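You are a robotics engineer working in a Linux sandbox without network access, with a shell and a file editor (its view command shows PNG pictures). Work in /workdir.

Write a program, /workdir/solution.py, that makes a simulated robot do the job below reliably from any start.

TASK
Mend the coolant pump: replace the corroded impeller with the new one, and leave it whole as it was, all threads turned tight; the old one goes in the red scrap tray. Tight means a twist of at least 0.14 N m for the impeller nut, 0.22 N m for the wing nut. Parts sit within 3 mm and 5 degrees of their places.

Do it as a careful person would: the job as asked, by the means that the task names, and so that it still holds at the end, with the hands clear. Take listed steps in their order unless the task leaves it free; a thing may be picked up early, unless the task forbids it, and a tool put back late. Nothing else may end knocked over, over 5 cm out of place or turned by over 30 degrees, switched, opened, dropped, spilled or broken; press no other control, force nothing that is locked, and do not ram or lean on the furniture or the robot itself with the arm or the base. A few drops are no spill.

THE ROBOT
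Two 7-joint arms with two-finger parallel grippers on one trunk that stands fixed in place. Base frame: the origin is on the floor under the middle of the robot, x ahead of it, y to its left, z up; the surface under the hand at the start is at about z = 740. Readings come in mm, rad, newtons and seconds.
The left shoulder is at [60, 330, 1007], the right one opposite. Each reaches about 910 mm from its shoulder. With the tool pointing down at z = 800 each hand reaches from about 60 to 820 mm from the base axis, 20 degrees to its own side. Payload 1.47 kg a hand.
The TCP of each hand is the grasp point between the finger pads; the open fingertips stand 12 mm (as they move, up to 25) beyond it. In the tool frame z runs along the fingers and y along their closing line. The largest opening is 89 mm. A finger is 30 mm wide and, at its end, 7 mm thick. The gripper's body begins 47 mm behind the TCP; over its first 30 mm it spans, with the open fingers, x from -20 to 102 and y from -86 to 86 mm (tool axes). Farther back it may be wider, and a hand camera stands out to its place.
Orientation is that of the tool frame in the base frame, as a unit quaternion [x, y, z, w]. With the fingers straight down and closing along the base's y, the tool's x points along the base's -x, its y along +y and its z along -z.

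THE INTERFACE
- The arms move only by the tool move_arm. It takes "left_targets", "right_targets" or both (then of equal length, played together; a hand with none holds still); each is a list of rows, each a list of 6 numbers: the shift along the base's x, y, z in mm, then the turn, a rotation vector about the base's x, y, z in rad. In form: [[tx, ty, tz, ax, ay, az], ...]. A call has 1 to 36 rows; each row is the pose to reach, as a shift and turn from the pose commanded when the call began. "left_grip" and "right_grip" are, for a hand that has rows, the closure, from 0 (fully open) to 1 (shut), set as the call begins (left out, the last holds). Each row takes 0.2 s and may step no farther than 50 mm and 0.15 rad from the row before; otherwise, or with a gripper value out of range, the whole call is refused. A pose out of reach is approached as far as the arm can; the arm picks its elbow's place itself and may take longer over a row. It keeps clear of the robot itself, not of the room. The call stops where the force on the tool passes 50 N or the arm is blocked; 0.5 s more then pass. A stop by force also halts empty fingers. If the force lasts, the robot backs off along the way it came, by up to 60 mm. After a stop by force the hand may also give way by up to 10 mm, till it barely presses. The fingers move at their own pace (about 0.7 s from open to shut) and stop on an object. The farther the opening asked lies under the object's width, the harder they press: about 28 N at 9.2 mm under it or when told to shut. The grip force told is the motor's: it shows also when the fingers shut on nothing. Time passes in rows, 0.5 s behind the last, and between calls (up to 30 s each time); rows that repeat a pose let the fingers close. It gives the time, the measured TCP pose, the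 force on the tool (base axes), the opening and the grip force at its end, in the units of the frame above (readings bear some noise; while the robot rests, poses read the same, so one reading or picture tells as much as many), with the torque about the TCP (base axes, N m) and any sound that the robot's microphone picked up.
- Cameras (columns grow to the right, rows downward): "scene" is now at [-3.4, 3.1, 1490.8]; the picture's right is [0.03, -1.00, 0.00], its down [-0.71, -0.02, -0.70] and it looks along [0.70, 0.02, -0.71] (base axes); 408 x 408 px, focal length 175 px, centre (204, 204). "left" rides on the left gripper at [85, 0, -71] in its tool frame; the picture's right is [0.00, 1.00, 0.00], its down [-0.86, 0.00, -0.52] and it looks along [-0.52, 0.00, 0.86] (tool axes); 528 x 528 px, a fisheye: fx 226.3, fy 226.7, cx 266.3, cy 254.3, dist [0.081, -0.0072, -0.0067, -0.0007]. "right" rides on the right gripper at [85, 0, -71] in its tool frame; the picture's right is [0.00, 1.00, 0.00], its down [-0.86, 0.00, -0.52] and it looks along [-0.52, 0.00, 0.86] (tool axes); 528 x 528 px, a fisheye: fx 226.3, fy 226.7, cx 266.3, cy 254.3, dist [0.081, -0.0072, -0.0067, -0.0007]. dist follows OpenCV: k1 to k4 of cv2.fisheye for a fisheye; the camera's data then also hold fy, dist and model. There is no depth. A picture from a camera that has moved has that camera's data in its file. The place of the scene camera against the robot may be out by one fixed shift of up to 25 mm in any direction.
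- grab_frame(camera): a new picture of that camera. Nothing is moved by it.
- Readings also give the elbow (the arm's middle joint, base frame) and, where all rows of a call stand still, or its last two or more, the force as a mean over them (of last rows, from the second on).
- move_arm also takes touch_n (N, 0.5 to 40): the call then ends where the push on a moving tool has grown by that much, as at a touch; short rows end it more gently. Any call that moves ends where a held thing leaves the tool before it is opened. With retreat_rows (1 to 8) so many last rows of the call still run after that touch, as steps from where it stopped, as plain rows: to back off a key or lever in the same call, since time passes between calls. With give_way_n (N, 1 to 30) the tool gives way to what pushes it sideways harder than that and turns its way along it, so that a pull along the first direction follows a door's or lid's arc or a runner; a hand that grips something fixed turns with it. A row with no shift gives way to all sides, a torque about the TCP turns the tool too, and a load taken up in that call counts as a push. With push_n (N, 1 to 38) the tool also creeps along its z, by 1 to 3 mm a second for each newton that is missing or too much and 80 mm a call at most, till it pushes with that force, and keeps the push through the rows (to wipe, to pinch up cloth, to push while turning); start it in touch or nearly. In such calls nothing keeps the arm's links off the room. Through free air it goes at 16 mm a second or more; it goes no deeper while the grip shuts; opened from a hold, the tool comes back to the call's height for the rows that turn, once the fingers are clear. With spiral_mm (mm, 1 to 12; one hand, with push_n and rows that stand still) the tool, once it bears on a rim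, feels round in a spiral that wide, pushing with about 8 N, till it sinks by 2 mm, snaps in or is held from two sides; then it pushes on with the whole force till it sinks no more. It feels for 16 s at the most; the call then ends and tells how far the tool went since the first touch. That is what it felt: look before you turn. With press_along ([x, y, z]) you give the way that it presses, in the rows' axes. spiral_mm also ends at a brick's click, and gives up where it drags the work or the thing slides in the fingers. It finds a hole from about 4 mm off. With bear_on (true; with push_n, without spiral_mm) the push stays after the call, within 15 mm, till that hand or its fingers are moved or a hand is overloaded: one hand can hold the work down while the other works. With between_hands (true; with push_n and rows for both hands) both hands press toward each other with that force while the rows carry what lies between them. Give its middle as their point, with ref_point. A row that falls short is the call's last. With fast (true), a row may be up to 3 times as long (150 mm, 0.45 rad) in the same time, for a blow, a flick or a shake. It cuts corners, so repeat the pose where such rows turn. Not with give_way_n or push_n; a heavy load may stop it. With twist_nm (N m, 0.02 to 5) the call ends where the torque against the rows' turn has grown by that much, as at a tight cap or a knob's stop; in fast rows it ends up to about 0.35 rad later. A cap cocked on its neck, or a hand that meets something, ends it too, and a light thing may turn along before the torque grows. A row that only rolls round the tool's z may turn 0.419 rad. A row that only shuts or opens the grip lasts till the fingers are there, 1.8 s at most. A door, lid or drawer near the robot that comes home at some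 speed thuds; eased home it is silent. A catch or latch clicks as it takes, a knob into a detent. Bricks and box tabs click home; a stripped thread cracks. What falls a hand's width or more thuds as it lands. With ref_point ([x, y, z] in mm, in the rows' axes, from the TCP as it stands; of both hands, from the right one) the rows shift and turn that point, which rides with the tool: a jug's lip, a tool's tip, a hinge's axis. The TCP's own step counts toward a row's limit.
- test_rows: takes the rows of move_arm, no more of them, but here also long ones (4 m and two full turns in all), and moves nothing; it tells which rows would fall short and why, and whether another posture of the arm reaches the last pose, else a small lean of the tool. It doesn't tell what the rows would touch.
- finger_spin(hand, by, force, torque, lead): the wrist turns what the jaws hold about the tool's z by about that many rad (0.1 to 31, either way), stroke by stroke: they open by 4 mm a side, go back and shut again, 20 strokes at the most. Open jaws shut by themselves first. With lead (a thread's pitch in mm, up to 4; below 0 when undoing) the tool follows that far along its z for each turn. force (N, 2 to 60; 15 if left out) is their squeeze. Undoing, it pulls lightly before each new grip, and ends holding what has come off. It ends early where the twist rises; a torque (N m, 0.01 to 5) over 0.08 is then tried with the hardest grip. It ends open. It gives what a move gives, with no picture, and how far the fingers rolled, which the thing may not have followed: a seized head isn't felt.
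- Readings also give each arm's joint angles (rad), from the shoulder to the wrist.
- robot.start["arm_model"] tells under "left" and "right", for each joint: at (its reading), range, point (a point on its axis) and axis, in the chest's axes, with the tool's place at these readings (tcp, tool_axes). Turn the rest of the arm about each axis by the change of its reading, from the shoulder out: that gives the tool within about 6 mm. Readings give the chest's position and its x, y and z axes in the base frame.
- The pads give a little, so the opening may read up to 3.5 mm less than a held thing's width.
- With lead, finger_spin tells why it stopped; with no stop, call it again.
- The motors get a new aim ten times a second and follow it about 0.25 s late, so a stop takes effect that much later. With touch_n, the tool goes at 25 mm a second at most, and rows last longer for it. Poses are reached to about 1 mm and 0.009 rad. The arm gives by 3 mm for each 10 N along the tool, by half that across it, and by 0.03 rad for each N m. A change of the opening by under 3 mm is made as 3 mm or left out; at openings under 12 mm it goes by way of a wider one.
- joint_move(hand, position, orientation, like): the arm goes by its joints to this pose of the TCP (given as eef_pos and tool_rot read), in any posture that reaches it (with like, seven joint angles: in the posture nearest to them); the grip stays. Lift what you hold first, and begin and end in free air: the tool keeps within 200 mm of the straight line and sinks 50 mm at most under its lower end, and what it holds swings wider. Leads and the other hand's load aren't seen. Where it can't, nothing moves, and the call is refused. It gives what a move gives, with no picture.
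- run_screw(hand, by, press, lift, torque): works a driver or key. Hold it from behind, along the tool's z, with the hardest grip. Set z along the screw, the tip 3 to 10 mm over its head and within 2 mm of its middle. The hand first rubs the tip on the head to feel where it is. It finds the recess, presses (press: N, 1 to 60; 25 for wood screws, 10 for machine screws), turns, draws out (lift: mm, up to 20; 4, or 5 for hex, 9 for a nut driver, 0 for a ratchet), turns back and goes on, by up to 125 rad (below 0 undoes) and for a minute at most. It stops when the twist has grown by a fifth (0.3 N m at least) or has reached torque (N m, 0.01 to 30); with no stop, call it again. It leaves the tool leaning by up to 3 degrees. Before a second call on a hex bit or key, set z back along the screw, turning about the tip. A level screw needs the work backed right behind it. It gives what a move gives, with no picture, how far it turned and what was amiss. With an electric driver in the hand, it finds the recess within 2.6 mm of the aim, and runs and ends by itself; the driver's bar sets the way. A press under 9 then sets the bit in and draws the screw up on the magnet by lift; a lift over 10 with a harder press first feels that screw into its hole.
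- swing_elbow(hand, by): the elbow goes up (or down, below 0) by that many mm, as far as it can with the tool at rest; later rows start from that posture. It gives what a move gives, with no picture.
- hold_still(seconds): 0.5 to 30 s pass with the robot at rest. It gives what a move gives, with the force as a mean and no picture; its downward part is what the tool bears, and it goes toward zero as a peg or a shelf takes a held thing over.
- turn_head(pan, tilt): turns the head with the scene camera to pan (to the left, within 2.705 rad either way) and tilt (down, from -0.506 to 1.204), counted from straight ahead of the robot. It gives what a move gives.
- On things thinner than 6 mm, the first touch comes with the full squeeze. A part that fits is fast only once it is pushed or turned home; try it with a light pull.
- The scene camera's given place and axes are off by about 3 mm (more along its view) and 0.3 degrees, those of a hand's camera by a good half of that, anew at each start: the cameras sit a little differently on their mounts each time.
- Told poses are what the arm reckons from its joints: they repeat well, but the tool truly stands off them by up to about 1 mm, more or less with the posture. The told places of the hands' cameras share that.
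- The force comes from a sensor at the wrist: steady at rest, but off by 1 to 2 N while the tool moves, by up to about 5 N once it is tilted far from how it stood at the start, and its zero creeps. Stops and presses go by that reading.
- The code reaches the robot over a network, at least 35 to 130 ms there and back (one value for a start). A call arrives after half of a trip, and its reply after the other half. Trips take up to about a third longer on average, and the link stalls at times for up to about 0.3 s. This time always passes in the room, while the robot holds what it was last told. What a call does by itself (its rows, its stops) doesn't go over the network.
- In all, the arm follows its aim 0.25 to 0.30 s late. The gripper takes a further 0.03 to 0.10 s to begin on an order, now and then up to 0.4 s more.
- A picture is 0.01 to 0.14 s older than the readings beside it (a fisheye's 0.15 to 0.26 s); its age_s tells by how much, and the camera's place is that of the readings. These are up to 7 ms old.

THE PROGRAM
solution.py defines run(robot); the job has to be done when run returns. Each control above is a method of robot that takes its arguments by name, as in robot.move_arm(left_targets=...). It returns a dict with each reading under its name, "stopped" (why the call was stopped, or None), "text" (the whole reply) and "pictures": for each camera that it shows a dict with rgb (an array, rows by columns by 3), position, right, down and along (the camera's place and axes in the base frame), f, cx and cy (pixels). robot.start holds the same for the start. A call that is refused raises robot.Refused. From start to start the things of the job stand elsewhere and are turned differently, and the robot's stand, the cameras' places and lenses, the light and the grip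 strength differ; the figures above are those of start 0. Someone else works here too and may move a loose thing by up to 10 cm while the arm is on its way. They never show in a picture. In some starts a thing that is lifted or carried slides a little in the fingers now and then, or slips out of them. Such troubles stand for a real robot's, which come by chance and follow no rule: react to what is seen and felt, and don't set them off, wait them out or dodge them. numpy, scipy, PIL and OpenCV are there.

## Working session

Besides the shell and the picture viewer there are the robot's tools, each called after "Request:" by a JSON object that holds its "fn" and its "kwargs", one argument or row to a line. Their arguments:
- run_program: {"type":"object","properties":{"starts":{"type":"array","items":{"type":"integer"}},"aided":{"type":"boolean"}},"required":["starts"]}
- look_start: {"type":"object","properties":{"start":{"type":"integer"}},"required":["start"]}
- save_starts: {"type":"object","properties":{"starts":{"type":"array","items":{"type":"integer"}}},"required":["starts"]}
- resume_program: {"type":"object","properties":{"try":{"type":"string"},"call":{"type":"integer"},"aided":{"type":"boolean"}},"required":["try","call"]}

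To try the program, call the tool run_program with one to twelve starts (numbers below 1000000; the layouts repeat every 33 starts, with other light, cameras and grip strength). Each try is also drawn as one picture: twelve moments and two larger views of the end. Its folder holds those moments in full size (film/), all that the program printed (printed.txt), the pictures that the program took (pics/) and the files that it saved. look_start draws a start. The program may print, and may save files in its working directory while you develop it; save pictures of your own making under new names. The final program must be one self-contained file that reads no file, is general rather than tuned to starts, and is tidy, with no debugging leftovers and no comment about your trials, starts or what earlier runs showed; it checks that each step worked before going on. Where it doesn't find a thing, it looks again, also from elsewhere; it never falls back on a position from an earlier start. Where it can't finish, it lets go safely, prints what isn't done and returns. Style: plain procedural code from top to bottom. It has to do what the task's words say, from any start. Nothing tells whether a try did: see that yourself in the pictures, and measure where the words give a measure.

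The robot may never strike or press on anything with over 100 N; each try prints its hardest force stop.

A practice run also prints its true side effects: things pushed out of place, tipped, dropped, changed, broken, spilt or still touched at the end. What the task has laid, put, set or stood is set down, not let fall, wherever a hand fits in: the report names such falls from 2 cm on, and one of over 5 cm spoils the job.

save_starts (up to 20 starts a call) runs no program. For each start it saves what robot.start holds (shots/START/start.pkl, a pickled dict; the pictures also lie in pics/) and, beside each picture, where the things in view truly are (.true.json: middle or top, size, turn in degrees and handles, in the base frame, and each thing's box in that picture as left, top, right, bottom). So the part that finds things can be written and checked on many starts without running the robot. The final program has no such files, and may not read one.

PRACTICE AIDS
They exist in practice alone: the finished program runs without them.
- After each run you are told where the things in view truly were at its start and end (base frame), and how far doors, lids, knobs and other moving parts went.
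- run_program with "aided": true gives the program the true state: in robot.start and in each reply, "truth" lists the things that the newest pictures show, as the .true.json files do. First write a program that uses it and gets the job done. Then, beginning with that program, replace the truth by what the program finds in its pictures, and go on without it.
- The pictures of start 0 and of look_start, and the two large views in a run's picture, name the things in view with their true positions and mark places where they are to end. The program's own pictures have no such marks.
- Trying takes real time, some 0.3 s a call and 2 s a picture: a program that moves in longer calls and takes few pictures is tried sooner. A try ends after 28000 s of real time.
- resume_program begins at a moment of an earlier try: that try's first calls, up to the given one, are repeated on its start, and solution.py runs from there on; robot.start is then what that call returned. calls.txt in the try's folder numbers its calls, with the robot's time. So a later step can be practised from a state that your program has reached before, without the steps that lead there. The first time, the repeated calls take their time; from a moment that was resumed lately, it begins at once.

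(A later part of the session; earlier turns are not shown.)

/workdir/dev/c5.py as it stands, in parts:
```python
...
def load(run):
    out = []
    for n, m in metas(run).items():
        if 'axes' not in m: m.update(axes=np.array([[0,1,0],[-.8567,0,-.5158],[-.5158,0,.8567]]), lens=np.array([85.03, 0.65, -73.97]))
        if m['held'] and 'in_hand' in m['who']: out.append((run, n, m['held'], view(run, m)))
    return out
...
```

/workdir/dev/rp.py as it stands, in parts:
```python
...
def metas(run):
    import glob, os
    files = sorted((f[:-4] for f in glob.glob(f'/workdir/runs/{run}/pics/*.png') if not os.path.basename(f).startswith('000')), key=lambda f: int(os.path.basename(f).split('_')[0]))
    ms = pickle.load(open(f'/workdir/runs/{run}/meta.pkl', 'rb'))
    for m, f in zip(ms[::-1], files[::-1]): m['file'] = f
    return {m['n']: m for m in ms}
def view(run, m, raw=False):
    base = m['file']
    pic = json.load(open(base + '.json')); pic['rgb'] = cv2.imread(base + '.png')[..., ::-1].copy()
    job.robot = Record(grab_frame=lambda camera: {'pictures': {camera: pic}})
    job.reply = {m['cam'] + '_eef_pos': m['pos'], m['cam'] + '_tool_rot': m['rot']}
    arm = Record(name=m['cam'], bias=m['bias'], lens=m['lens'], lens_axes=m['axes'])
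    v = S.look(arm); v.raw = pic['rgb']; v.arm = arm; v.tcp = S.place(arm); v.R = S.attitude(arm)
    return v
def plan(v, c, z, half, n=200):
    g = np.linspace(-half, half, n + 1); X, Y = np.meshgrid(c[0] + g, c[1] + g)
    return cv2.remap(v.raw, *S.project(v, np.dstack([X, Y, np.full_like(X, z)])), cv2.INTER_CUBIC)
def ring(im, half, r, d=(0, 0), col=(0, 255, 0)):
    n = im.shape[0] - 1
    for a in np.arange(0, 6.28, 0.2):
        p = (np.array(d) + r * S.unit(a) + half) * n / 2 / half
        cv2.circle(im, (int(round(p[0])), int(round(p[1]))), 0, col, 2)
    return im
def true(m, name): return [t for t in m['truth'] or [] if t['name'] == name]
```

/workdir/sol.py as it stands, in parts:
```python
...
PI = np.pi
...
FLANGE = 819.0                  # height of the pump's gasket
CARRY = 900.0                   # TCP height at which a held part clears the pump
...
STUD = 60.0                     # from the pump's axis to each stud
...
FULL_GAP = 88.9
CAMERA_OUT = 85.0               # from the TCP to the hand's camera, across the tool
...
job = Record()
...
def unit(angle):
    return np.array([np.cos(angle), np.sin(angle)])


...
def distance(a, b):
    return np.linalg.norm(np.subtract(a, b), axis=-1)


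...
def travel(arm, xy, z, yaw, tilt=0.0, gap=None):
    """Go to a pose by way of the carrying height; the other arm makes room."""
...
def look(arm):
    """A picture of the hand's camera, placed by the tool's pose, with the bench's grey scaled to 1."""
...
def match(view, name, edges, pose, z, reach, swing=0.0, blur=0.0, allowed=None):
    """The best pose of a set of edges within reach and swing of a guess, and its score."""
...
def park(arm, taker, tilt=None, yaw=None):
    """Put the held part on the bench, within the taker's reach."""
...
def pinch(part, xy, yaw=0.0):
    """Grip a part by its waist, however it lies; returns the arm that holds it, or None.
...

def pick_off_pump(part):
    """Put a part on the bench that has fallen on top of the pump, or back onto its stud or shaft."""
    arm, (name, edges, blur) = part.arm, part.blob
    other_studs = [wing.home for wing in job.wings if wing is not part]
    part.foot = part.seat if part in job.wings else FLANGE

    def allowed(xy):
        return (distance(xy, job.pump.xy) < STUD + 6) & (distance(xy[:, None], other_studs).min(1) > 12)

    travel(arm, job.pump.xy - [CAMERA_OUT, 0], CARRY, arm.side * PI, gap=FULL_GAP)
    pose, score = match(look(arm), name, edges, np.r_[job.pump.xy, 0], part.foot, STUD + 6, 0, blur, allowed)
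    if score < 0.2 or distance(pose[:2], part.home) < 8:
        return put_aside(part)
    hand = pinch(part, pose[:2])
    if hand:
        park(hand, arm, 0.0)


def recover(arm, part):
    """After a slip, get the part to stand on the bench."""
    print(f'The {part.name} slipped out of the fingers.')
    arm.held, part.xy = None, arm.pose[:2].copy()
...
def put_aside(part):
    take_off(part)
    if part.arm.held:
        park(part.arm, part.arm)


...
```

```bash
cd /workdir && sed -n 900,1500p sol.py
```

```text
    other_studs = [wing.home for wing in job.wings if wing is not part]
    part.foot = part.seat if part in job.wings else FLANGE

    def allowed(xy):
        return (distance(xy, job.pump.xy) < STUD + 6) & (distance(xy[:, None], other_studs).min(1) > 12)

    travel(arm, job.pump.xy - [CAMERA_OUT, 0], CARRY, arm.side * PI, gap=FULL_GAP)
    pose, score = match(look(arm), name, edges, np.r_[job.pump.xy, 0], part.foot, STUD + 6, 0, blur, allowed)
    if score < 0.2 or distance(pose[:2], part.home) < 8:
        return put_aside(part)
    hand = pinch(part, pose[:2])
    if hand:
        park(hand, arm, 0.0)


def recover(arm, part):
    """After a slip, get the part to stand on the bench."""
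    print(f'The {part.name} slipped out of the fingers.')
    arm.held, part.xy = None, arm.pose[:2].copy()
    move(arm, gap=part.gap)
    rise(arm)
    for _ in range(3):
        with suppress(Missing):
            return find(part)
        pick_off_pump(part)
    find(part)


def in_hand(arm):
    """Where the held part sits against the TCP: (x, y) along the hand's yaw, and its turn; None if it is askew."""
    part, view, tcp, yaw = arm.held, look(arm), place(arm), heading(arm, arm.pose[3])
    foot = tcp[2] - part.grip
    bore = pose = measure(view, part, tcp[:2], foot, 7, yaw + part.grip_yaw, 0.1)
    if bore is not None and part is job.cover:
        pose = cover_plate(view, bore, foot, 0.15, COVER_HOLES)
    if pose is None or max(distance(pose[:2], tcp[:2]), distance(pose[:2], bore[:2])) > 2.6:
        return None
    return np.r_[turned(pose[:2] - tcp[:2], -yaw), pose[2] - yaw]


def inspect(view, part):
    """Correct a part's place from close by; tells whether it stands about where it was thought to."""
    name, edges, blur = part.blob
    xy, reach = part.xy, 14
    if name in HUES:
        pose, score = match(view, name, edges, np.r_[xy, 0], part.foot, 20, 0, blur)
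        if score < 0.25:
            return False
        xy, reach = pose[:2], 7
    pose = measure(view, part, xy, part.foot, reach, part.yaw)
    if pose is None:
        return False
    if part is job.cover:
        plate = cover_plate(view, pose, part.foot, PI / 2, COVER_HOLES)
        if plate is None:
            return False
        part.yaw = plate[2]
    part.xy = pose[:2]
    return True


def shows_collar(view, nut):
    """Whether the round nut stands on its head: its collar then casts a dark step between its bore and its rim."""
    fan = unit(bearing(view.position[:2] - nut.xy) + np.linspace(-0.8, 0.8, 17)).T
    arcs = nut.xy + np.multiply.outer([6, 7.75, 9.25], fan)
    inner, step, outer = sample(view, 'bright', at_height(arcs, nut.foot + 14)).mean(1)
    return step < (inner + outer) / 2


def grasp(arm, part, yaw, tilt):
    """Grip the part under the hovering hand; backs off empty unless the fingers close to its width."""
    z = part.foot + part.grip + 13 * np.sin(tilt)
    move(arm, part.xy, yaw=yaw)
    if not move(arm, z=z, step=5, touch_n=4) or place(arm)[2] < z + 3:
        settle(arm)
        width = close(arm)
        if holds(arm, part):
            take(arm, part)
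            return True
        if part in job.wings and width > part.width:
            part.yaw += PI / 2
    move(arm, z=z + HOVER, gap=part.gap)
    return False


def pick_up(arm, part, tilt):
    """Get an upright part from the bench into this hand, by way of a nearer place if it is out of reach."""
    ruled_out = []
    for _ in range(9):
        direct = stance(arm, part, part.xy, part.foot, [tilt], grip_yaws(part))
        hand, choice = (arm, direct) if direct else best_stance(part, part.xy, TILTS, grip_yaws(part))
        aim, turn, view = part.xy, part.yaw, None
        if choice:
            try:
                travel(hand, aim, part.foot + part.grip + HOVER, *choice[1:], part.gap)
            except OutOfReach:
                continue
            view = look(hand)
        if view is None or not inspect(view, part):
            ruled_out.append(part.xy)
            find(part, ruled_out[1:])
        elif part is job.nut and shows_collar(view, part):
            turn_over(part, Record(xy=part.xy, lean=PI, yaw=hand.pose[3]))
            find(part)
        elif distance(part.xy, aim) < 7 and abs(part.yaw - turn) < 0.12:
            if grasp(hand, part, choice[1] + part.yaw - turn, choice[2]):
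                if direct:
                    return
                park(hand, arm)
    raise Missing(f'the {part.name} does not stand upright')


def fetch(arm, part, tilt=0.0):
    """Pick a part up. One that lies askew is first laid down anew; the corroded impeller is kept as it comes."""
    for _ in range(3):
        with suppress(Missing):
            return pick_up(arm, part, tilt)
        hand = pinch(part, part.xy)
        if hand and part is job.old:
            return
        if hand:
            park(hand, arm, 0.0)
        find(part)
    raise Unfinished(f'the {part.name} cannot be picked up')


# ---------------------------------------------------------------- finding the pump

def survey():
    """Find the pump, the new impeller and the scrap tray."""
    job.cover.foot = FLANGE
    for view in lookouts():
        if spot(view, job.cover):
            job.pump = Record(xy=job.cover.xy, yaw=job.cover.yaw)
            job.back = job.pump.xy[0] + 200
            break
    else:
        raise Unfinished('the pump is nowhere to be seen')
    caps = [job.pump.xy + turned((19, 80), job.pump.yaw + flip) for flip in (0, PI)]
    brass = [sample(view, 'brass', at_height(cap + np.dstack(np.mgrid[-10:11, -10:11]), 812)).sum() for cap in caps]
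    job.pump.yaw += PI * (brass[1] > brass[0])
    if not spot_tray(view):
        search_tray()
    if not spot(view, job.new):
        search(job.new)


def shift_frame(arm, error):
    arm.bias += error
    arm.pose[:3] -= error


def calibrate(arm):
    """Look at the cover's boss from all round, to learn this arm's and its camera's errors.

    The first arm also fixes the pump's place, and its height by a touch.
    """
    top, rays, yaws, centre = FLANGE + 36, [], [], job.pump.xy
    first = not any(a.calibrated for a in job.arms)
    for roll, back in ALL_ROUND:
        yaw = arm.side * roll
        travel(arm, within_reach(arm, centre + back * unit(yaw), CARRY), CARRY, yaw, gap=FULL_GAP)
        view = look(arm)
        pose = measure(view, job.cover, centre, FLANGE, 12, job.pump.yaw)
        if pose is None:
            raise Unfinished('the cover does not show from close by')
        if back:
            centre = pose[:2]
        rays.append((view.position, np.r_[pose[:2], top] - view.position, attitude(arm)))
        plate = cover_plate(view, pose, FLANGE, 0.1, COVER_OUTLINE)
        yaws.append(job.pump.yaw if plate is None else plate[2])
    level = 0.0
    if first:
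        if not move(arm, z=top + FINGERTIP - 8, gap=27, step=2, touch_n=3):
            raise Unfinished('the cover is not felt where it was seen')
        level = place(arm)[2] - FINGERTIP - top
        move(arm, z=CARRY)

    def misses(x):
        eyes = [(eye + turn.apply(x[2:]) - [0, 0, level], ray) for eye, ray, turn in rays]
        return np.r_[np.ravel([(eye + ray * (top - eye[2]) / ray[2])[:2] - x[:2] for eye, ray in eyes]), 0.05 * x[2:]]

    fit = least_squares(misses, np.r_[centre, 0, 0, 0])
    if np.abs(fit.fun).max() > 2:
        raise Unfinished('the views of the cover do not agree')
    if first:
        job.pump.xy, job.pump.yaw = fit.x[:2], np.median(yaws)
    arm.lens, arm.calibrated = arm.lens + fit.x[2:], True
    shift_frame(arm, np.r_[fit.x[:2] - job.pump.xy, 0])
    for each in job.arms:
        shift_frame(each, [0, 0, level])


def note_homes(main):
    """Give each part of the pump its place, and each nut the arm that is to turn it."""
    for part in job.parts:
        part.home, part.arm = job.pump.xy.copy(), main
    for wing, end in zip(job.wings, (-1, 1)):
        wing.home += end * STUD * unit(job.pump.yaw)
        if stretch(main, wing.home, CARRY, 0, 0) > STRETCH:
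            wing.arm = min(job.arms, key=lambda a: distance(wing.home, a.shoulder[:2]))
    job.wings.sort(key=lambda wing: wing.arm is main)
    for part in job.parts:
        if part is not job.new:
            part.xy, part.yaw, part.foot = part.home, job.pump.yaw, part.seat


# ---------------------------------------------------------------- taking the pump apart

def stroke_ends(arm):
    """The lower and upper yaw of a half-turn stroke."""
    return arm.side * PI - PI / 2, arm.side * PI + PI / 2


def reach_for(arm, part, yaw):
    """Feel down round a part on the pump to the height at which it is gripped."""
    z = part.seat + part.grip
    travel(arm, part.home, CARRY - 8, yaw, gap=part.gap)
    if move(arm, z=z, step=5, touch_n=4):
        move(arm, z=max(place(arm)[2] + 1.5, z))
    return arm.pose[2] - z


def back_off(arm, part):
    """Turn a nut between the fingers off its thread by half turns, counting them, and keep it in the hand."""
    low, high = stroke_ends(arm)
    z = arm.pose[2]
    for strokes in range(1, 21):
        if not 12 < close(arm) < 40:
            raise Unfinished(f'the {part.name} is not between the fingers')
        before = place(arm)[:2]
        z += PITCH / 2
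        part.strokes = max(part.strokes, strokes)
        wring(arm, z=z + 3, yaw=high, rest=1)
        if push(arm) > -3:
            if not move(arm, z=z + 16, step=2, touch_n=4):
                part.yaw = arm.pose[3]
                return take(arm, part)
            move(arm, z=z)
        elif strokes > 1:
            part.home = part.home + 0.4 * ((before + place(arm)[:2]) / 2 - part.home)
        move(arm, part.home, z, low, gap=part.gap)
    raise Unfinished(f'the {part.name} does not come off')


def unscrew(arm, part):
    if reach_for(arm, part, stroke_ends(arm)[0]) > 4:
        raise Unfinished(f'something is in the way of the {part.name}')
    back_off(arm, part)


def cover_grip_yaw(arm):
    return arm.side * PI + wrapped(job.pump.yaw - PI / 2, PI)


def lift_cover(arm, cover):
    for _ in range(3):
        raised = reach_for(arm, cover, cover_grip_yaw(arm))
        close(arm)
        if not holds(arm, cover):
            raise Unfinished('the cover is not between the fingers')
        cover.yaw = job.pump.yaw
        take(arm, cover)
        if not move(arm, z=cover.entry + 8 + raised, step=3, touch_n=10):
            return
        move(arm, z=cover.seat + cover.grip, step=3, touch_n=6)
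        let_go(arm, cover.seat)
    raise Unfinished('the cover does not lift off')


def wring_off(arm, impeller):
    """Wring an impeller up its shaft: turning it to and fro breaks the friction."""
    job.old.home = job.new.home = job.cover.home = job.nut.home
    ends = stroke_ends(arm)
    reach_for(arm, impeller, ends[0])
    close(arm)
    if not holds(arm, impeller):
        raise Unfinished(f'the {impeller.name} is not between the fingers')
    take(arm, impeller)
    for stroke in range(1, 25):
        wring(arm, z=arm.pose[2] + 5 * (push(arm) > -11), yaw=ends[stroke % 2])
        if arm.pose[2] > impeller.entry + 4 and push(arm) > -2.5:
            return
    raise Unfinished(f'the {impeller.name} does not come off')


def take_off(part):
    """Take a part off the pump; it ends in the hand or, after a slip, on the bench."""
    arm = part.arm
    if not arm.calibrated:
        calibrate(arm)
    try:
        if part is job.cover:
            lift_cover(arm, part)
        elif part in (job.old, job.new):
            wring_off(arm, part)
        else:
            unscrew(arm, part)
    except Dropped:
        recover(arm, part)


def put_aside(part):
    take_off(part)
    if part.arm.held:
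        park(part.arm, part.arm)


def tray_place(arm, tilts):
    """The deepest place in the tray at which this arm can set the impeller: (xy, yaw, tilt), or None."""
    spots = job.tray.xy + np.mgrid[-21:22:7, -21:22:7].reshape(2, -1).T
    spots = sorted((xy for xy in spots if depth_in_tray(xy) > 43), key=lambda xy: distance(xy, job.tray.xy))
    for tilt in tilts:
        for xy in spots:
            choice = stance(arm, job.old, xy, TRAY, [tilt])
            if choice:
                return xy, choice[1], tilt
    return None


def tray_carrier():
    """The arm and tilt that suit the tray best."""
    for tilt in TILTS:
        for arm in sorted(job.arms, key=lambda a: distance(job.tray.xy, a.shoulder[:2])):
            if tray_place(arm, [tilt]):
                return arm, tilt
    raise Unfinished('the scrap tray is out of reach')


def lies_in_tray(view):
    if not spot_tray(view):
        return False
    pose, score = match(view, *job.old.blob[:2], np.r_[job.tray.xy, 0], TRAY, 45, 0, job.old.blob[2])
    return score > 0.3 and depth_in_tray(pose) > 24


def scrap():
    """Set the corroded impeller down in the tray, changing hands over the bench where need be."""
    old, arm = job.old, job.old.arm
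    for _ in range(10):
        try:
            if arm.held is None:
                arm, tilt = tray_carrier()
                fetch(arm, old, tilt)
                arm = job.active
            target = tray_place(arm, arm.pose[4:] if holds(arm, old) else TILTS)
            if target is None:
                park(arm, tray_carrier()[0])
                continue
            xy, yaw, tilt = target
            travel(arm, xy, CARRY, yaw, tilt)
            if not spot_tray(look(arm)):
                park(arm, arm)
                search_tray()
            elif depth_in_tray(xy) > 40 and set_down(arm, xy, TRAY, yaw, tilt):
                if any(lies_in_tray(view) for view in islice(lookouts(xy), 2)):
                    return
        except Dropped:
            recover(arm, old)
        except OutOfReach:
            pass
    raise Unfinished('the corroded impeller does not get into the tray')


# ---------------------------------------------------------------- building the pump up

NUDGES = [np.zeros(2)] * 2 + [1.6 * unit(k * PI / 3) for k in (0, 3, 1, 4, 2, 5)]


def offer(arm, part, yaw, nudge, trusting):
    """Hold a part just over its stud or shaft; gives up if it is not seen to sit well in the fingers."""
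    travel(arm, part.home, CARRY, yaw)
    check_load(arm)
    if not holds(arm, part):
        return False
    offset = in_hand(arm)
    if offset is None:
        if not trusting:
            return False
        offset = np.r_[0, 0, part.grip_yaw]
    if part is job.cover:
        yaw += wrapped(job.pump.yaw - yaw - offset[2], PI)
    move(arm, part.home + nudge - turned(offset, yaw), yaw=yaw)
    if move(arm, z=part.entry + 6, step=5, touch_n=4):
        return False
    settle(arm, 3)
    return True


def fit(part, yaw, seat):
    """Fetch a part and offer it to the pump till seat(arm, part) succeeds, gripping it anew after each miss."""
    arm, misses, doubts = part.arm, 0, 0
    for _ in range(16):
        try:
            fetch(arm, part)
            if not offer(arm, part, yaw, NUDGES[misses % len(NUDGES)], doubts > 2):
                doubts += 1
            elif seat(arm, part):
                part.xy, part.foot = part.home, part.seat
                return rise(arm)
            else:
                misses += 1
                move(arm, z=part.entry + 8, step=3, touch_n=12)
            park(arm, arm)
        except Dropped:
            recover(arm, part)
    raise Unfinished(f'the {part.name} does not go on')


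def press_on(arm, part):
    """Wring the new impeller down its shaft till it bears on the shoulder, then press it home."""
    ends, seated = stroke_ends(arm), part.seat + part.grip - 1.5
    move(arm, z=part.entry - 4, step=1.5, touch_n=4)
    for stroke in range(20):
        left, started = place(arm)[2] - seated, place(arm)[2] < part.entry - 5
        if stroke > 3 and not started:
            return False
        if left < 0.7 or left < 2 and push(arm) > 5:
            move(arm, z=seated - 10, step=1, touch_n=max(16 - push(arm), 4))
            move(arm, z=place(arm)[2] + 1)
            let_go(arm, part.seat)
            return True
        sink = min(5, left + 0.5) if push(arm) < (18 if started else 9) else 0
        wring(arm, part.home if started else None, arm.pose[2] - sink, ends[stroke % 2])
    raise Unfinished('the new impeller sticks on its shaft')


def put_on(arm, part):
    """Lower the cover over its studs till it lies on the gasket; feel round if it bears on their tips."""
    seated = part.seat + part.grip
    for _ in range(4):
        if not move(arm, z=seated - 6, step=1.5, touch_n=5):
            return False
        if part.entry - 6.5 < place(arm)[2] < part.entry:
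            send(arm, np.zeros((3, 6)), push_n=9, spiral_mm=4)
            arm.pose[:4] = [*place(arm), heading(arm, arm.pose[3])]
        if place(arm)[2] < seated + 2:
            let_go(arm, part.seat)
            return True
        if push(arm) > 2:
            break
    return False


def regrip(arm, part, z):
    move(arm, part.home, z, arm.pose[3] + PI, gap=part.gap)
    if not 12 < close(arm) < 40:
        raise Unfinished(f'the {part.name} is not between the fingers')


def tighten(arm, part, torque):
    """Turn a snug nut on in small steps; tells whether it takes the torque, or only ran heavy for a moment.

    A wing nut is turned to its torque. The round nut is turned on till the fingers slip round it.
    """
    torques = []
    for _ in range(45):
        if arm.pose[3] < stroke_ends(arm)[0] - 0.2:
            regrip(arm, part, arm.pose[2])
        move(arm, yaw=arm.pose[3] - 0.06)
        torques.append(twist(arm))
        if part is job.nut:
            if len(torques) >= 10 and np.sort(torques)[-3] > torque:
                return True
        elif torques[-1] > torque:
            return True
        if len(torques) >= 8 and np.mean(torques[-4:]) < 0.06:
            return False
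    raise Unfinished(f'the {part.name} does not take its torque')


def screw_on(arm, part):
    """Start a nut on its thread, test it with a pull, run it down and tighten it; one that binds is taken off again."""
    low, seated = stroke_ends(arm)[0], part.seat + part.grip
    if not move(arm, z=part.entry - 5, step=1.5, touch_n=4):
        return False
    z = arm.pose[2]
    wring(arm, part.home, z - 1.6, low, turn=0.3)
    move(arm, z=z + 2.5, rest=1)
    if push(arm) > -2.5:
        return False
    move(arm, z=z - 0.6)
    let_go(arm, part.seat)
    done = 1.0
    while done < part.strokes + 4:
        left = max(part.strokes - done - 1, 0)
        if arm.pose[3] < low + 0.3:
            regrip(arm, part, seated + left * PITCH / 2)
        yaw = arm.pose[3]
        snug = wring(arm, z=seated + max(left - 1, 0) * PITCH / 2, yaw=low, turn=0.41 if left > 1 else 0.17,
                     twist_nm=part.snug)
        done += (yaw - arm.pose[3]) / PI
        home = done > part.strokes - 2.5
        if snug and tighten(arm, part, part.tight if home else part.snug + 0.03):
            move(arm, gap=part.gap)
            if not home:
                move(arm, yaw=low)
                back_off(arm, part)
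            return home
    raise Unfinished(f'the {part.name} does not tighten')


def check():
    """Look over the finished work."""
    arm = job.cover.arm
    travel(arm, job.pump.xy, CARRY, arm.side * PI, gap=FULL_GAP)
    pose = measure(look(arm), job.cover, job.pump.xy, FLANGE, 8)
    if pose is None or distance(pose[:2], job.pump.xy) > 2.5:
        raise Unfinished('the cover does not sit in its place')
    if not any(lies_in_tray(view) for view in islice(lookouts(job.tray.xy), 3)):
        search_tray()
        find(job.old)
        scrap()


# ---------------------------------------------------------------- the job

def prepare():
    job.arms = [make_arm('left', 1), make_arm('right', -1)]
    survey()
    main = min(job.arms, key=lambda a: distance(job.pump.xy, a.shoulder[:2]) - 10 * (a is job.active))
    calibrate(main)
    note_homes(main)


def fit_nut(part):
    fit(part, stroke_ends(part.arm)[1], screw_on)


def clear_hands():
    """Put down whatever is still held and take the hands away from the work."""
    arm = job.active
    if arm is None:
        return
    try:
        if arm.held and not move(arm, z=max(CARRY, arm.pose[2] + 5), step=3, touch_n=6):
            park(arm, arm)
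    except (Unfinished, Dropped, job.robot.Refused):
        pass
    try:
        if reading(arm, 'finger_force') > 5:
            move(arm, gap=min(reading(arm, 'finger_gap') + 20, FULL_GAP))
        withdraw(arm)
    except (Unfinished, Dropped, job.robot.Refused) as trouble:
        print(f'The {arm.name} hand could not be withdrawn: {trouble}')


STEPS = [('find the pump, the new impeller and the tray', prepare),
         ('take off the first wing nut', lambda: put_aside(job.wings[0])),
         ('take off the second wing nut', lambda: put_aside(job.wings[1])),
         ('take off the cover', lambda: put_aside(job.cover)),
         ('take off the impeller nut', lambda: put_aside(job.nut)),
         ('pull the corroded impeller', lambda: take_off(job.old)),
         ('put it in the scrap tray', scrap),
         ('fit the new impeller', lambda: fit(job.new, stroke_ends(job.new.arm)[1], press_on)),
         ('tighten the impeller nut', lambda: fit_nut(job.nut)),
         ('fit the cover', lambda: fit(job.cover, cover_grip_yaw(job.cover.arm), put_on)),
         ('tighten one wing nut', lambda: fit_nut(job.wings[1])),
         ('tighten the other wing nut', lambda: fit_nut(job.wings[0])),
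         ('check the work', check)]


def run(robot):
    job.robot, job.reply = robot, robot.start
    job.active, job.pump, job.tray, job.back, job.jolts = None, None, None, 800.0, 0
    make_parts()
    for number, (_, step) in enumerate(STEPS):
        try:
            step()
            if job.active.held is None:
                withdraw(job.active)
        except (Unfinished, Dropped, robot.Refused) as trouble:
            print(f'Stopped: {str(trouble) or "a part slipped out of the fingers"}.')
            print('Not done: ' + '; '.join(words for words, _ in STEPS[number:]) + '.')
            break
    else:
        print('The pump is mended and the corroded impeller lies in the scrap tray.')
    clear_hands()
```

```bash
cd /workdir && cat dev/h5.py && cat dev/debug.py && cat dev/brief.sh && ls dev runs | head -80
```

```text
# ---- HARNESS: let parts go over the pump, recover them and go on
_wrap('pinch', None, True); _wrap('pick_off_pump', None, True); _wrap('pick_up', None, True)
def _spill(part, lo, hi, inward=False):
    rng = job.rng
    arm = part.arm
    take_off(part)
    if arm.held is None: return
    xy, _ = free_spot(arm, arm, 0.0, [])
    way = (xy - part.home) / distance(xy, part.home)
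    if inward:
        way = unit(bearing(job.pump.xy - part.home) + rng.choice([-1, 1]) * rng.uniform(0.4, 0.9))
    d = rng.uniform(lo, hi)
    move(arm, z=CARRY)
    move(arm, part.home + d * way)
    _log('@@ DROP', part.name, 'd %.0f at' % d, _f(arm.pose[:2] - job.pump.xy))
    recover(arm, part)
    _log('@@ DONE', part.name, _true(part))
def _first():
    job.rng = np.random.default_rng(int(abs(job.robot.start['left_eef_pos'][0] * 10)))
    _spill(job.wings[0], 14, 42, True)
STEPS[1:] = [_step(1, 'w1', _first), STEPS[2], STEPS[3], STEPS[4], _step(5, 'old', lambda: _spill(job.old, 5, 50)), STEPS[6]]


# ======== development wrapper (never part of the final program) ========
import pickle as _pk, sys as _sys, time as _time, traceback as _tb
_LOG = open('log.txt', 'w')
_META = []
def _f(v, n=1):
    if v is None: return 'None'
    if isinstance(v, Record): return getattr(v, 'name', 'rec').replace(' ', '_')
    if isinstance(v, (bool, np.bool_, str)): return str(v)
    if isinstance(v, (list, tuple)): return '(' + ' '.join(_f(x, n) for x in v) + ')'
    if isinstance(v, np.ndarray): return '(' + ' '.join('%.*f' % (n, x) for x in v.ravel()[:8]) + ')'
    if isinstance(v, (int, float, np.number)): return '%.*f' % (n, v)
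    return type(v).__name__
def _log(*a):
    print(*a, file=_LOG, flush=True)
class _Spy:
    def __init__(self, robot):
        self.r, self.n, self.start, self.Refused, self.truth = robot, 0, robot.start, robot.Refused, []
    def __getattr__(self, name):
        def call(**kw):
            self.n += 1
            try: r = getattr(self.r, name)(**kw)
            except self.Refused as e:
                _log('#%d REFUSED' % self.n, name, e); raise
            if 'truth' in r: self.truth = r['truth']
            if name == 'grab_frame':
                h = kw['camera']
                arm = [a for a in job.arms if a.name == h][0]
                _META.append(dict(n=self.n, cam=h, truth=r.get('truth'), pos=job.reply[h + '_eef_pos'], rot=job.reply[h + '_tool_rot'], bias=arm.bias.copy(), lens=arm.lens, axes=arm.lens_axes, held=arm.held and arm.held.name, who=[f.name for f in _tb.extract_stack()[-5:-1]]))
                _pk.dump(_META, open('meta.pkl', 'wb'))
                _log('#%d pic %s' % (self.n, h))
                return r
            h = kw.get('hand') or ('left' if 'left_targets' in kw else 'right')
            if h + '_eef_pos' not in r: _log('#%d' % self.n, name, r['text'][:250].replace('every row is in reach', 'ok')); return r
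            m = Rotation.from_quat(r[h + '_tool_rot']).as_matrix()
            rows = kw.get(h + '_targets', [[0] * 6])
            extra = [l for l in r['text'].split('\n') if l and not l.startswith(('clock', 'left_', 'right_', 'chest', 'head', 'stop')) and 'joints allow' not in l]
            _log('#%d t%.0f %s n%d%s%s p%s y%.2f l%.3f F%s M%s g%.1f j7%.1f %s %s' % (self.n, r['clock'], h[0], len(rows), ' G%.0f' % (88.9 * (1 - kw[h + '_grip'])) if h + '_grip' in kw else '', ''.join(' %s%g' % (k[:2], v) for k, v in kw.items() if k in ('touch_n', 'twist_nm', 'push_n', 'spiral_mm')), _f(np.array(r[h + '_eef_pos'])), np.arctan2(-m[0, 1], m[1, 1]), np.hypot(*m[:2, 2]), _f(np.array(r[h + '_ft_force'])), _f(np.array(r[h + '_moment']), 2), r[h + '_finger_gap'], r[h + '_joint angles'][6], 'STOP:' + r['stopped'][:60] if r['stopped'] else '', ' '.join(extra)[:200]))
            return r
        return call
def _true(part):
    key = {'cover': 'pump cover'}.get(part.name, 'wing nut' if 'wing' in part.name else part.name)
    return ' '.join('T%s y%s t%s' % (_f(np.array(t['centre']), 0), t.get('yaw'), t.get('tilt')) for t in job.robot.truth if t['name'] == key and 'centre' in t)
def _wrap(name, after=None, enter=False):
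    fn = globals()[name]
    def inner(*a, **k):
        if enter: _log('>> %s' % name, _f(a))
        t = _time.process_time()
        r = fn(*a, **k)
        _log('  << %s%s = %s %s%s' % (name, _f([x for x in a if isinstance(x, Record) and hasattr(x, 'name')]), _f(r, 3 if name in ('in_hand', 'cover_plate') else 2), after(r, *a) if after else '', ' cpu%.1f' % (_time.process_time() - t) if _time.process_time() - t > 1 else ''))
        return r
    globals()[name] = inner
_wrap('match', lambda r, *a: a[1])
_wrap('measure'); _wrap('cover_plate')
_wrap('spot', lambda r, v, p, *a: _f(p.xy) + ' ' + _true(p))
_wrap('inspect', lambda r, v, p: _f(p.xy) + ' ' + _true(p))
_wrap('in_hand', lambda r, arm: _true(arm.held))
_wrap('spot_tray', lambda r, v: (_f(job.tray.xy) + ' A%.0f ' % cv2.contourArea(job.tray.outline) if job.tray else '') + ' '.join(str(t['top']) for t in job.robot.truth if t['name'] == 'red scrap tray'))
_wrap('calibrate', lambda r, arm: 'pump %s %.4f lens %s bias %s' % (_f(job.pump.xy, 2), job.pump.yaw, _f(arm.lens, 2), _f(arm.bias, 2)), True)
_wrap('back_off', lambda r, arm, p: 'strokes %d home ' % p.strokes + _f(p.home, 2), True)
_wrap('repose', lambda r, vs, p, *a: 'views %d score %.2f at %s lean %.0f yaw %.2f ' % (len(vs), r.score, _f(r.xy), np.degrees(r.lean), r.yaw) + (_true(p) if len(vs) > 1 else ''))
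_wrap('free_spot'); _wrap('tray_place'); _wrap('lies_in_tray')
for _n in ('grasp', 'set_down', 'offer', 'press_on', 'put_on', 'screw_on', 'tighten', 'fetch', 'park', 'search', 'search_tray', 'recover', 'turn_over', 'find'): _wrap(_n, None, True)
def _dump(k):
    state = {a: b for a, b in vars(job).items() if a not in ('robot', 'reply')}
    _pk.dump(state, open('state%d.pkl' % k, 'wb'))
def _step(k, words, fn):
    def inner():
        _log('==== STEP %d %s (call %d, t%.0f)' % (k, words, job.robot.n, job.reply['clock']))
        _dump(k)
        if k >= globals().get('STOP_AT', 99): raise Unfinished('dev stop')
        fn()
    return words, inner
STEPS[:] = [_step(k, *s) for k, s in enumerate(STEPS)]
_run = run
def run(robot):
    spy = _Spy(robot)
    if 'RESUME' not in globals(): return _run(spy)
    folder, k, spy.n = RESUME
    vars(job).update(_pk.load(open('%s/state%d.pkl' % (folder, k), 'rb')))
    job.robot, job.reply = spy, robot.start
    if 'TEST' in globals(): return TEST()
    try:
        for _, step in STEPS[k:]: step()
    except (Unfinished, Dropped) as e: print('Stopped', repr(e))
    clear_hands()
#!/bin/bash
# only the unusual lines of a run's log
for r in "$@"; do r=$(basename $r); echo "##### $r: $(tr '\n' ' ' < /workdir/runs/$r/printed.txt | cut -c1-260)"
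grep "= False\|in_hand.*= None\|>> recover\|>> turn_over\|>> search\|REFUSED\|passed its limit\|left the tool\|blocked\|short by\|heard\|sp4\|back_off" /workdir/runs/$r/log.txt | grep -v ">> back_off\|strokes 12" | sed 's/ F(.*j7[-0-9.]*//' | cut -c1-210 | head -${N:-14}; done
dev:
base.py
brief.sh
c1.py
c2.py
c3.py
c4.py
c5.py
c6.py
c7.py
c8.py
c9.py
debug.py
e1.py
e10.py
e11.py
e12.py
e2.py
e3.py
e4.py
e5.py
e6.py
e7.py
e8.py
e9.py
h1.py
h2.py
h3.py
h4.py
h5.py
m.py
mont.py
rec.py
rp.py
sc.sh
sol_v1.py
sol_v2.py
sol_v3.py
sol_v4.py
sol_v5.py
sol_v6.py
sum.sh
t1.py
t10.py
t11.py
t12.py
t13.py
t14.py
t15.py
t2.py
t3.py
t4.py
t5.py
t6.py
t7.py
t8.py
t9.py
tq.py
v.py

runs:
002_start1
004_start1
005_start2
006_start2
007_start2
008_start2
008_start3
009_start2
010_start2
011_start2
012_start2
013_start2
014_start2
015_start2
016_start2
017_start2
018_start1
018_start14
018_start19
```

```bash
cd /workdir && python3 - <<'EOF'
s = open('sol.py').read()
old = s[s.index('def pick_off_pump(part):'):s.index('def recover(arm, part):')]
new = '''def pick_off_pump(part):
    """Put a part on the bench that has fallen on top of the pump, or back onto its stud or shaft."""
    arm, (name, edges, blur) = part.arm, part.blob
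    other_studs = [wing.home for wing in job.wings if wing is not part]
    part.foot = part.seat if part in job.wings else FLANGE

    def allowed(xy):
        on_top = [distance(xy, job.pump.xy + at * unit(job.pump.yaw)) < radius for at, radius, _ in job.cover.posts]
        return np.any(on_top, axis=0) & (distance(xy[:, None], other_studs).min(1) > 12)

    travel(arm, job.pump.xy - [CAMERA_OUT, 0], CARRY, arm.side * PI, gap=FULL_GAP)
    pose, score = match(look(arm), name, edges, np.r_[job.pump.xy, 0], part.foot, STUD + 6, 0, blur, allowed)
    if score < 0.2 or distance(pose[:2], part.home) < 8:
        return put_aside(part)
    with suppress(OutOfReach):
        hand = pinch(part, pose[:2])
        if hand:
            park(hand, arm, 0.0)


'''
s = s.replace(old, new)
open('sol.py', 'w').write(s)
EOF
grep -n "pick_off_pump\|@@" runs/040_*/log.txt | cut -c1-200 | head -80; diff <(sed -n '/^def recover/,/^def in_hand/p' dev/sol_v6.py) <(sed -n '/^def recover/,/^def in_hand/p' sol.py)
```

```text
runs/040_start343/log.txt:108:@@ DROP first wing nut d 38 at (-20.7 28.8)
runs/040_start343/log.txt:180:>> pick_off_pump (first_wing_nut)
runs/040_start343/log.txt:201:  << pick_off_pump(first_wing_nut) = None 
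runs/040_start343/log.txt:271:>> pick_off_pump (first_wing_nut)
runs/040_start343/log.txt:294:  << pick_off_pump(first_wing_nut) = None 
runs/040_start343/log.txt:422:>> pick_off_pump (first_wing_nut)
runs/040_start343/log.txt:443:  << pick_off_pump(first_wing_nut) = None 
runs/040_start344/log.txt:106:@@ DROP first wing nut d 36 at (14.6 27.6)
runs/040_start344/log.txt:332:>> pick_off_pump (first_wing_nut)
runs/040_start344/log.txt:351:  << pick_off_pump(first_wing_nut) = None 
runs/040_start344/log.txt:434:>> pick_off_pump (first_wing_nut)
runs/040_start344/log.txt:453:  << pick_off_pump(first_wing_nut) = None 
runs/040_start344/log.txt:535:>> pick_off_pump (first_wing_nut)
runs/040_start344/log.txt:553:  << pick_off_pump(first_wing_nut) = None 
runs/040_start345/log.txt:106:@@ DROP first wing nut d 40 at (-21.3 26.4)
runs/040_start345/log.txt:224:>> pick_off_pump (first_wing_nut)
runs/040_start346/log.txt:109:@@ DROP first wing nut d 17 at (-12.3 48.4)
runs/040_start346/log.txt:267:>> pick_off_pump (first_wing_nut)
runs/040_start346/log.txt:288:  << pick_off_pump(first_wing_nut) = None 
runs/040_start346/log.txt:441:>> pick_off_pump (first_wing_nut)
runs/040_start346/log.txt:462:  << pick_off_pump(first_wing_nut) = None 
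runs/040_start346/log.txt:616:>> pick_off_pump (first_wing_nut)
runs/040_start346/log.txt:636:  << pick_off_pump(first_wing_nut) = None 
runs/040_start347/log.txt:107:@@ DROP first wing nut d 35 at (-19.0 30.7)
runs/040_start347/log.txt:245:>> pick_off_pump (first_wing_nut)
runs/040_start347/log.txt:266:  << pick_off_pump(first_wing_nut) = None 
runs/040_start347/log.txt:396:>> pick_off_pump (first_wing_nut)
runs/040_start347/log.txt:416:  << pick_off_pump(first_wing_nut) = None 
runs/040_start347/log.txt:544:>> pick_off_pump (first_wing_nut)
runs/040_start347/log.txt:566:  << pick_off_pump(first_wing_nut) = None 
runs/040_start348/log.txt:106:@@ DROP first wing nut d 34 at (-23.7 36.2)
runs/040_start348/log.txt:280:>> pick_off_pump (first_wing_nut)
runs/040_start348/log.txt:298:  << pick_off_pump(first_wing_nut) = None 
runs/040_start348/log.txt:483:>> pick_off_pump (first_wing_nut)
runs/040_start348/log.txt:501:  << pick_off_pump(first_wing_nut) = None 
runs/040_start348/log.txt:632:>> pick_off_pump (first_wing_nut)
runs/040_start348/log.txt:650:  << pick_off_pump(first_wing_nut) = None 
runs/040_start350/log.txt:106:@@ DROP first wing nut d 36 at (-17.6 28.8)
runs/040_start350/log.txt:396:>> pick_off_pump (first_wing_nut)
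runs/040_start350/log.txt:414:  << pick_off_pump(first_wing_nut) = None 
runs/040_start350/log.txt:696:>> pick_off_pump (first_wing_nut)
runs/040_start350/log.txt:714:  << pick_off_pump(first_wing_nut) = None 
runs/040_start350/log.txt:907:>> pick_off_pump (first_wing_nut)
runs/040_start350/log.txt:925:  << pick_off_pump(first_wing_nut) = None 
runs/040_start351/log.txt:106:@@ DROP first wing nut d 27 at (-14.3 37.0)
runs/040_start351/log.txt:349:@@ DONE first wing nut T(419 18 750) y59.0 t0 T(635 -60 836) y-90.0 t0
runs/040_start351/log.txt:516:@@ DROP corroded impeller d 11 at (-10.7 -2.0)
runs/040_start351/log.txt:531:@@ DONE corroded impeller T(541 -9 753) y-12.0 t0
runs/040_start352/log.txt:110:@@ DROP first wing nut d 20 at (14.3 46.4)
runs/040_start352/log.txt:226:>> pick_off_pump (first_wing_nut)
runs/040_start352/log.txt:247:  << pick_off_pump(first_wing_nut) = None 
runs/040_start352/log.txt:377:@@ DONE first wing nut T(650 -3 836) y-103.0 t0 T(635 -110 836) y-90.0 t0
runs/040_start352/log.txt:545:@@ DROP corroded impeller d 5 at (-4.1 -3.2)
runs/040_start352/log.txt:623:>> pick_off_pump (corroded_impeller)
runs/040_start352/log.txt:656:  << pick_off_pump(corroded_impeller) = None 
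runs/040_start352/log.txt:670:@@ DONE corroded impeller T(346 -254 752) y-38.0 t180
runs/040_start353/log.txt:109:@@ DROP first wing nut d 30 at (-16.5 35.6)
runs/040_start353/log.txt:257:>> pick_off_pump (first_wing_nut)
runs/040_start353/log.txt:277:  << pick_off_pump(first_wing_nut) = None 
runs/040_start353/log.txt:413:>> pick_off_pump (first_wing_nut)
runs/040_start353/log.txt:434:  << pick_off_pump(first_wing_nut) = None 
runs/040_start353/log.txt:575:>> pick_off_pump (first_wing_nut)
runs/040_start353/log.txt:595:  << pick_off_pump(first_wing_nut) = None 
runs/040_start354/log.txt:107:@@ DROP first wing nut d 24 at (-18.9 45.4)
runs/040_start354/log.txt:392:>> pick_off_pump (first_wing_nut)
runs/040_start354/log.txt:416:  << pick_off_pump(first_wing_nut) = None 
runs/040_start354/log.txt:541:>> pick_off_pump (first_wing_nut)
2c2
<     """After a slip, get the part to stand on the bench; if it is not there, it may be back on its stud or shaft."""
---
>     """After a slip, get the part to stand on the bench."""
7,10c7,11
<     try:
<         find(part)
<     except Missing:
<         put_aside(part)
---
>     for _ in range(3):
>         with suppress(Missing):
>             return find(part)
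>         pick_off_pump(part)
>     find(part)
```

```bash
cd /workdir && sed -n 226,378p runs/040_start352/log.txt | grep -v "^#[0-9]* t[0-9]\|test_rows" | cut -c1-200; cat runs/040_start352/printed.txt
```

```text
>> pick_off_pump (first_wing_nut)
#157 pic right
  << match() = ((700.27 -61.85 0.00) 0.47) pale
>> pinch (first_wing_nut (700.3 -61.9))
  << pinch(first_wing_nut) = None 
  << pick_off_pump(first_wing_nut) = None 
>> find (first_wing_nut)
>> search (first_wing_nut ())
#171 pic right
  << repose(first_wing_nut) = rec views 1 score 0.21 at (496.6 -124.6) lean 90 yaw 1.05 
  << spot(first_wing_nut) = False (631.0 -158.1) T(650 -3 836) y-103.0 t0 T(635 -110 836) y-90.0 t0
#175 pic right
  << repose(first_wing_nut) = rec views 1 score 0.30 at (578.2 -61.7) lean 0 yaw 0.00 
  << repose(first_wing_nut) = rec views 1 score 0.22 at (497.4 -112.9) lean 90 yaw 5.06 
  << spot(first_wing_nut) = True (578.2 -61.7) T(650 -3 836) y-103.0 t0 T(635 -110 836) y-90.0 t0
  << search(first_wing_nut) = None 
#179 pic right
#185 pic right
#189 pic right
#194 pic right
  << repose(first_wing_nut) = rec views 4 score 0.24 at (582.4 -58.9) lean 0 yaw 0.00 T(650 -3 836) y-103.0 t0 T(635 -110 836) y-90.0 t0 cpu1.2
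>> search (first_wing_nut ((578.2 -61.7)))
#198 pic right
  << repose(first_wing_nut) = rec views 1 score 0.22 at (495.4 -111.9) lean 90 yaw 5.24 
  << repose(first_wing_nut) = rec views 1 score 0.41 at (682.7 15.0) lean 90 yaw 2.79 
  << repose(first_wing_nut) = rec views 1 score 0.22 at (401.1 18.7) lean 121 yaw 2.09 
  << repose(first_wing_nut) = rec views 1 score 0.23 at (395.3 28.7) lean 121 yaw 4.54 
  << repose(first_wing_nut) = rec views 1 score 0.15 at (611.0 -313.4) lean 180 yaw 0.35 
  << repose(first_wing_nut) = rec views 1 score 0.19 at (627.2 166.6) lean 121 yaw 3.67 
  << spot(first_wing_nut) = True (682.7 15.0) T(650 -3 836) y-103.0 t0 T(635 -110 836) y-90.0 t0 cpu1.5
  << search(first_wing_nut) = None  cpu1.6
#202 pic right
#207 pic right
#212 pic right
#217 pic right
  << repose(first_wing_nut) = rec views 4 score 0.34 at (675.7 -0.4) lean 121 yaw 0.70 T(650 -3 836) y-103.0 t0 T(635 -110 836) y-90.0 t0 cpu1.2
>> turn_over (first_wing_nut rec)
>> pinch (first_wing_nut (675.7 -0.4) 0.7)
>> search (first_wing_nut ((578.2 -61.7)))
#221 pic right
  << repose(first_wing_nut) = rec views 1 score 0.24 at (572.8 -30.6) lean 0 yaw 2.62 
  << repose(first_wing_nut) = rec views 1 score 0.42 at (619.8 -160.7) lean 0 yaw 2.97 
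  << repose(first_wing_nut) = rec views 1 score 0.21 at (716.9 240.8) lean 121 yaw 5.41 
  << spot(first_wing_nut) = True (619.8 -160.7) T(650 -3 836) y-103.0 t0 T(635 -110 836) y-90.0 t0
  << search(first_wing_nut) = None 
#225 pic right
#230 pic right
#234 pic right
#238 pic right
  << repose(first_wing_nut) = rec views 4 score 0.07 at (634.5 -174.0) lean 90 yaw 3.67 T(650 -3 836) y-103.0 t0 T(635 -110 836) y-90.0 t0 cpu1.2
>> search (first_wing_nut ((578.2 -61.7) (619.8 -160.7)))
#242 pic right
  << repose(first_wing_nut) = rec views 1 score 0.22 at (496.9 -123.4) lean 90 yaw 1.22 
  << repose(first_wing_nut) = rec views 1 score 0.36 at (660.5 70.4) lean 0 yaw 0.00 
  << spot(first_wing_nut) = True (660.5 70.4) T(650 -3 836) y-103.0 t0 T(635 -110 836) y-90.0 t0
  << search(first_wing_nut) = None 
#246 pic right
#251 pic right
#256 pic right
#260 pic right
  << repose(first_wing_nut) = rec views 4 score 0.27 at (649.3 71.8) lean 0 yaw 2.79 T(650 -3 836) y-103.0 t0 T(635 -110 836) y-90.0 t0 cpu1.2
  << find(first_wing_nut) = None  cpu8.8
  << recover(right first_wing_nut) = None  cpu15.7
@@ DONE first wing nut T(650 -3 836) y-103.0 t0 T(635 -110 836) y-90.0 t0
The first wing nut slipped out of the fingers.
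The corroded impeller slipped out of the fingers.
The pump is mended and the corroded impeller lies in the scrap tray.
```

```bash
cd /workdir && cat dev/rp.py; ls runs/040_start343 runs/040_start343/pics | head -50
```

```text
import sys, json, pickle, numpy as np, cv2
sys.path.insert(0, '/workdir')
import sol as S
from sol import job, Record
from v import sheet
np.set_printoptions(precision=2, suppress=True, linewidth=170)
def metas(run):
    import glob, os
    files = sorted((f[:-4] for f in glob.glob(f'/workdir/runs/{run}/pics/*.png') if not os.path.basename(f).startswith('000')), key=lambda f: int(os.path.basename(f).split('_')[0]))
    ms = pickle.load(open(f'/workdir/runs/{run}/meta.pkl', 'rb'))
    for m, f in zip(ms[::-1], files[::-1]): m['file'] = f
    return {m['n']: m for m in ms}
def view(run, m, raw=False):
    base = m['file']
    pic = json.load(open(base + '.json')); pic['rgb'] = cv2.imread(base + '.png')[..., ::-1].copy()
    job.robot = Record(grab_frame=lambda camera: {'pictures': {camera: pic}})
    job.reply = {m['cam'] + '_eef_pos': m['pos'], m['cam'] + '_tool_rot': m['rot']}
    arm = Record(name=m['cam'], bias=m['bias'], lens=m['lens'], lens_axes=m['axes'])
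    v = S.look(arm); v.raw = pic['rgb']; v.arm = arm; v.tcp = S.place(arm); v.R = S.attitude(arm)
    return v
def plan(v, c, z, half, n=200):
    g = np.linspace(-half, half, n + 1); X, Y = np.meshgrid(c[0] + g, c[1] + g)
    return cv2.remap(v.raw, *S.project(v, np.dstack([X, Y, np.full_like(X, z)])), cv2.INTER_CUBIC)
def ring(im, half, r, d=(0, 0), col=(0, 255, 0)):
    n = im.shape[0] - 1
    for a in np.arange(0, 6.28, 0.2):
        p = (np.array(d) + r * S.unit(a) + half) * n / 2 / half
        cv2.circle(im, (int(round(p[0])), int(round(p[1]))), 0, col, 2)
    return im
def true(m, name): return [t for t in m['truth'] or [] if t['name'] == name]
runs/040_start343:
calls.txt
film
film.png
log.txt
meta.pkl
pics
printed.txt
solution.py
state0.pkl
state1.pkl

runs/040_start343/pics:
000_left.json
000_left.png
000_right.json
000_right.png
000_scene.json
000_scene.png
007_left.json
007_left.png
013_right.json
013_right.png
019_right.json
019_right.png
024_right.json
024_right.png
028_right.json
028_right.png
099_right.json
099_right.png
103_right.json
103_right.png
108_right.json
108_right.png
112_right.json
112_right.png
116_right.json
116_right.png
121_right.json
121_right.png
125_right.json
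125_right.png
132_left.json
132_left.png
139_right.json
139_right.png
143_right.json
143_right.png
150_left.json
```

```bash
cd /workdir/dev && cat > t16.py <<'EOF'
from rp import *
import glob, os
ims = []
for run in sorted(glob.glob('/workdir/runs/040_*')):
    run = os.path.basename(run)
    ms = metas(run)
    pick = [m for m in ms.values() if 'pick_off_pump' in m['who']]
    if not pick: continue
    import __main__
    class U(pickle.Unpickler):
        def find_class(self, mod, name): return super().find_class(mod, name)
    st = pickle.load(open(f'/workdir/runs/{run}/state1.pkl', 'rb'))
    vars(job).update(st)
    m = pick[0]
    v = view(run, m)
    part = job.wings[0]
    other = [job.wings[1].home]
    def allowed(xy):
        on_top = [S.distance(xy, job.pump.xy + at * S.unit(job.pump.yaw)) < radius for at, radius, _ in job.cover.posts]
        return np.any(on_top, axis=0) & (S.distance(xy[:, None], other).min(1) > 12)
    name, edges, blur = part.blob
    pose, score = S.match(v, name, edges, np.r_[job.pump.xy, 0], 826, 66, 0, blur, allowed)
    t = [x for x in true(m, 'wing nut')]
    print(run, 'match', pose[:2] - job.pump.xy, '%.2f' % score, 'home', part.home - job.pump.xy, 'true', [(np.array(x['centre']) - [*job.pump.xy, 0], x.get('tilt')) for x in t])
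    im = plan(v, job.pump.xy, 836, 90, 300)
    ims.append(ring(im, 90, 8, pose[:2] - job.pump.xy))
while len(ims) % 4: ims.append(ims[0] * 0)
cv2.imwrite('/workdir/dev/o.png', np.vstack([np.hstack(ims[k:k + 4]) for k in range(0, len(ims), 4)])[..., ::-1])
EOF
python3 t16.py
```

```text
040_start343 match [ 7.   -9.67] 0.30 home [ 0.39 60.  ] true [(array([-22.15,  28.01, 836.  ]), 0), (array([ -0.15, -59.99, 836.  ]), 0)]
040_start344 match [ 0.   55.33] 0.34 home [-0.12 60.  ] true [(array([ 97.92,  66.26, 750.  ]), 0), (array([ -0.08, -59.74, 836.  ]), 0)]
040_start345 match [ -3.   -11.67] 0.31 home [-0.04 60.  ] true [(array([-20.86,  25.48, 836.  ]), 0), (array([  0.14, -59.52, 836.  ]), 0)]
040_start346 match [-8.33 -9.33] 0.34 home [-0.21 60.  ] true [(array([-12.36,  48.61, 836.  ]), 0), (array([ -0.36, -59.39, 836.  ]), 0)]
040_start347 match [  2.67 -11.67] 0.33 home [-0.26 60.  ] true [(array([-18.41,  32.  , 836.  ]), 0), (array([  0.59, -60.  , 836.  ]), 0)]
040_start348 match [11.67  0.  ] 0.33 home [ 0.12 60.  ] true [(array([-23.  ,  34.76, 836.  ]), 0), (array([  0.  , -60.24, 836.  ]), 0)]
040_start350 match [-7.67 -9.33] 0.34 home [ 0.1 60. ] true [(array([-16.9 ,  28.57, 836.  ]), 0), (array([  0.1 , -59.43, 836.  ]), 0)]
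040_start352 match [ 0.   55.33] 0.38 home [ 0.04 60.  ] true [(array([ 14.73,  47.52, 836.  ]), 0), (array([ -0.27, -59.48, 836.  ]), 0)]
040_start353 match [12.   -1.67] 0.34 home [-0.07 60.  ] true [(array([-16.92,  35.89, 836.  ]), 0), (array([  0.08, -60.11, 836.  ]), 0)]
040_start354 match [-19.  46.] 0.31 home [ 0.09 60.  ] true [(array([-19.29,  45.1 , 836.  ]), 0), (array([ -0.29, -59.9 , 836.  ]), 0)]
```

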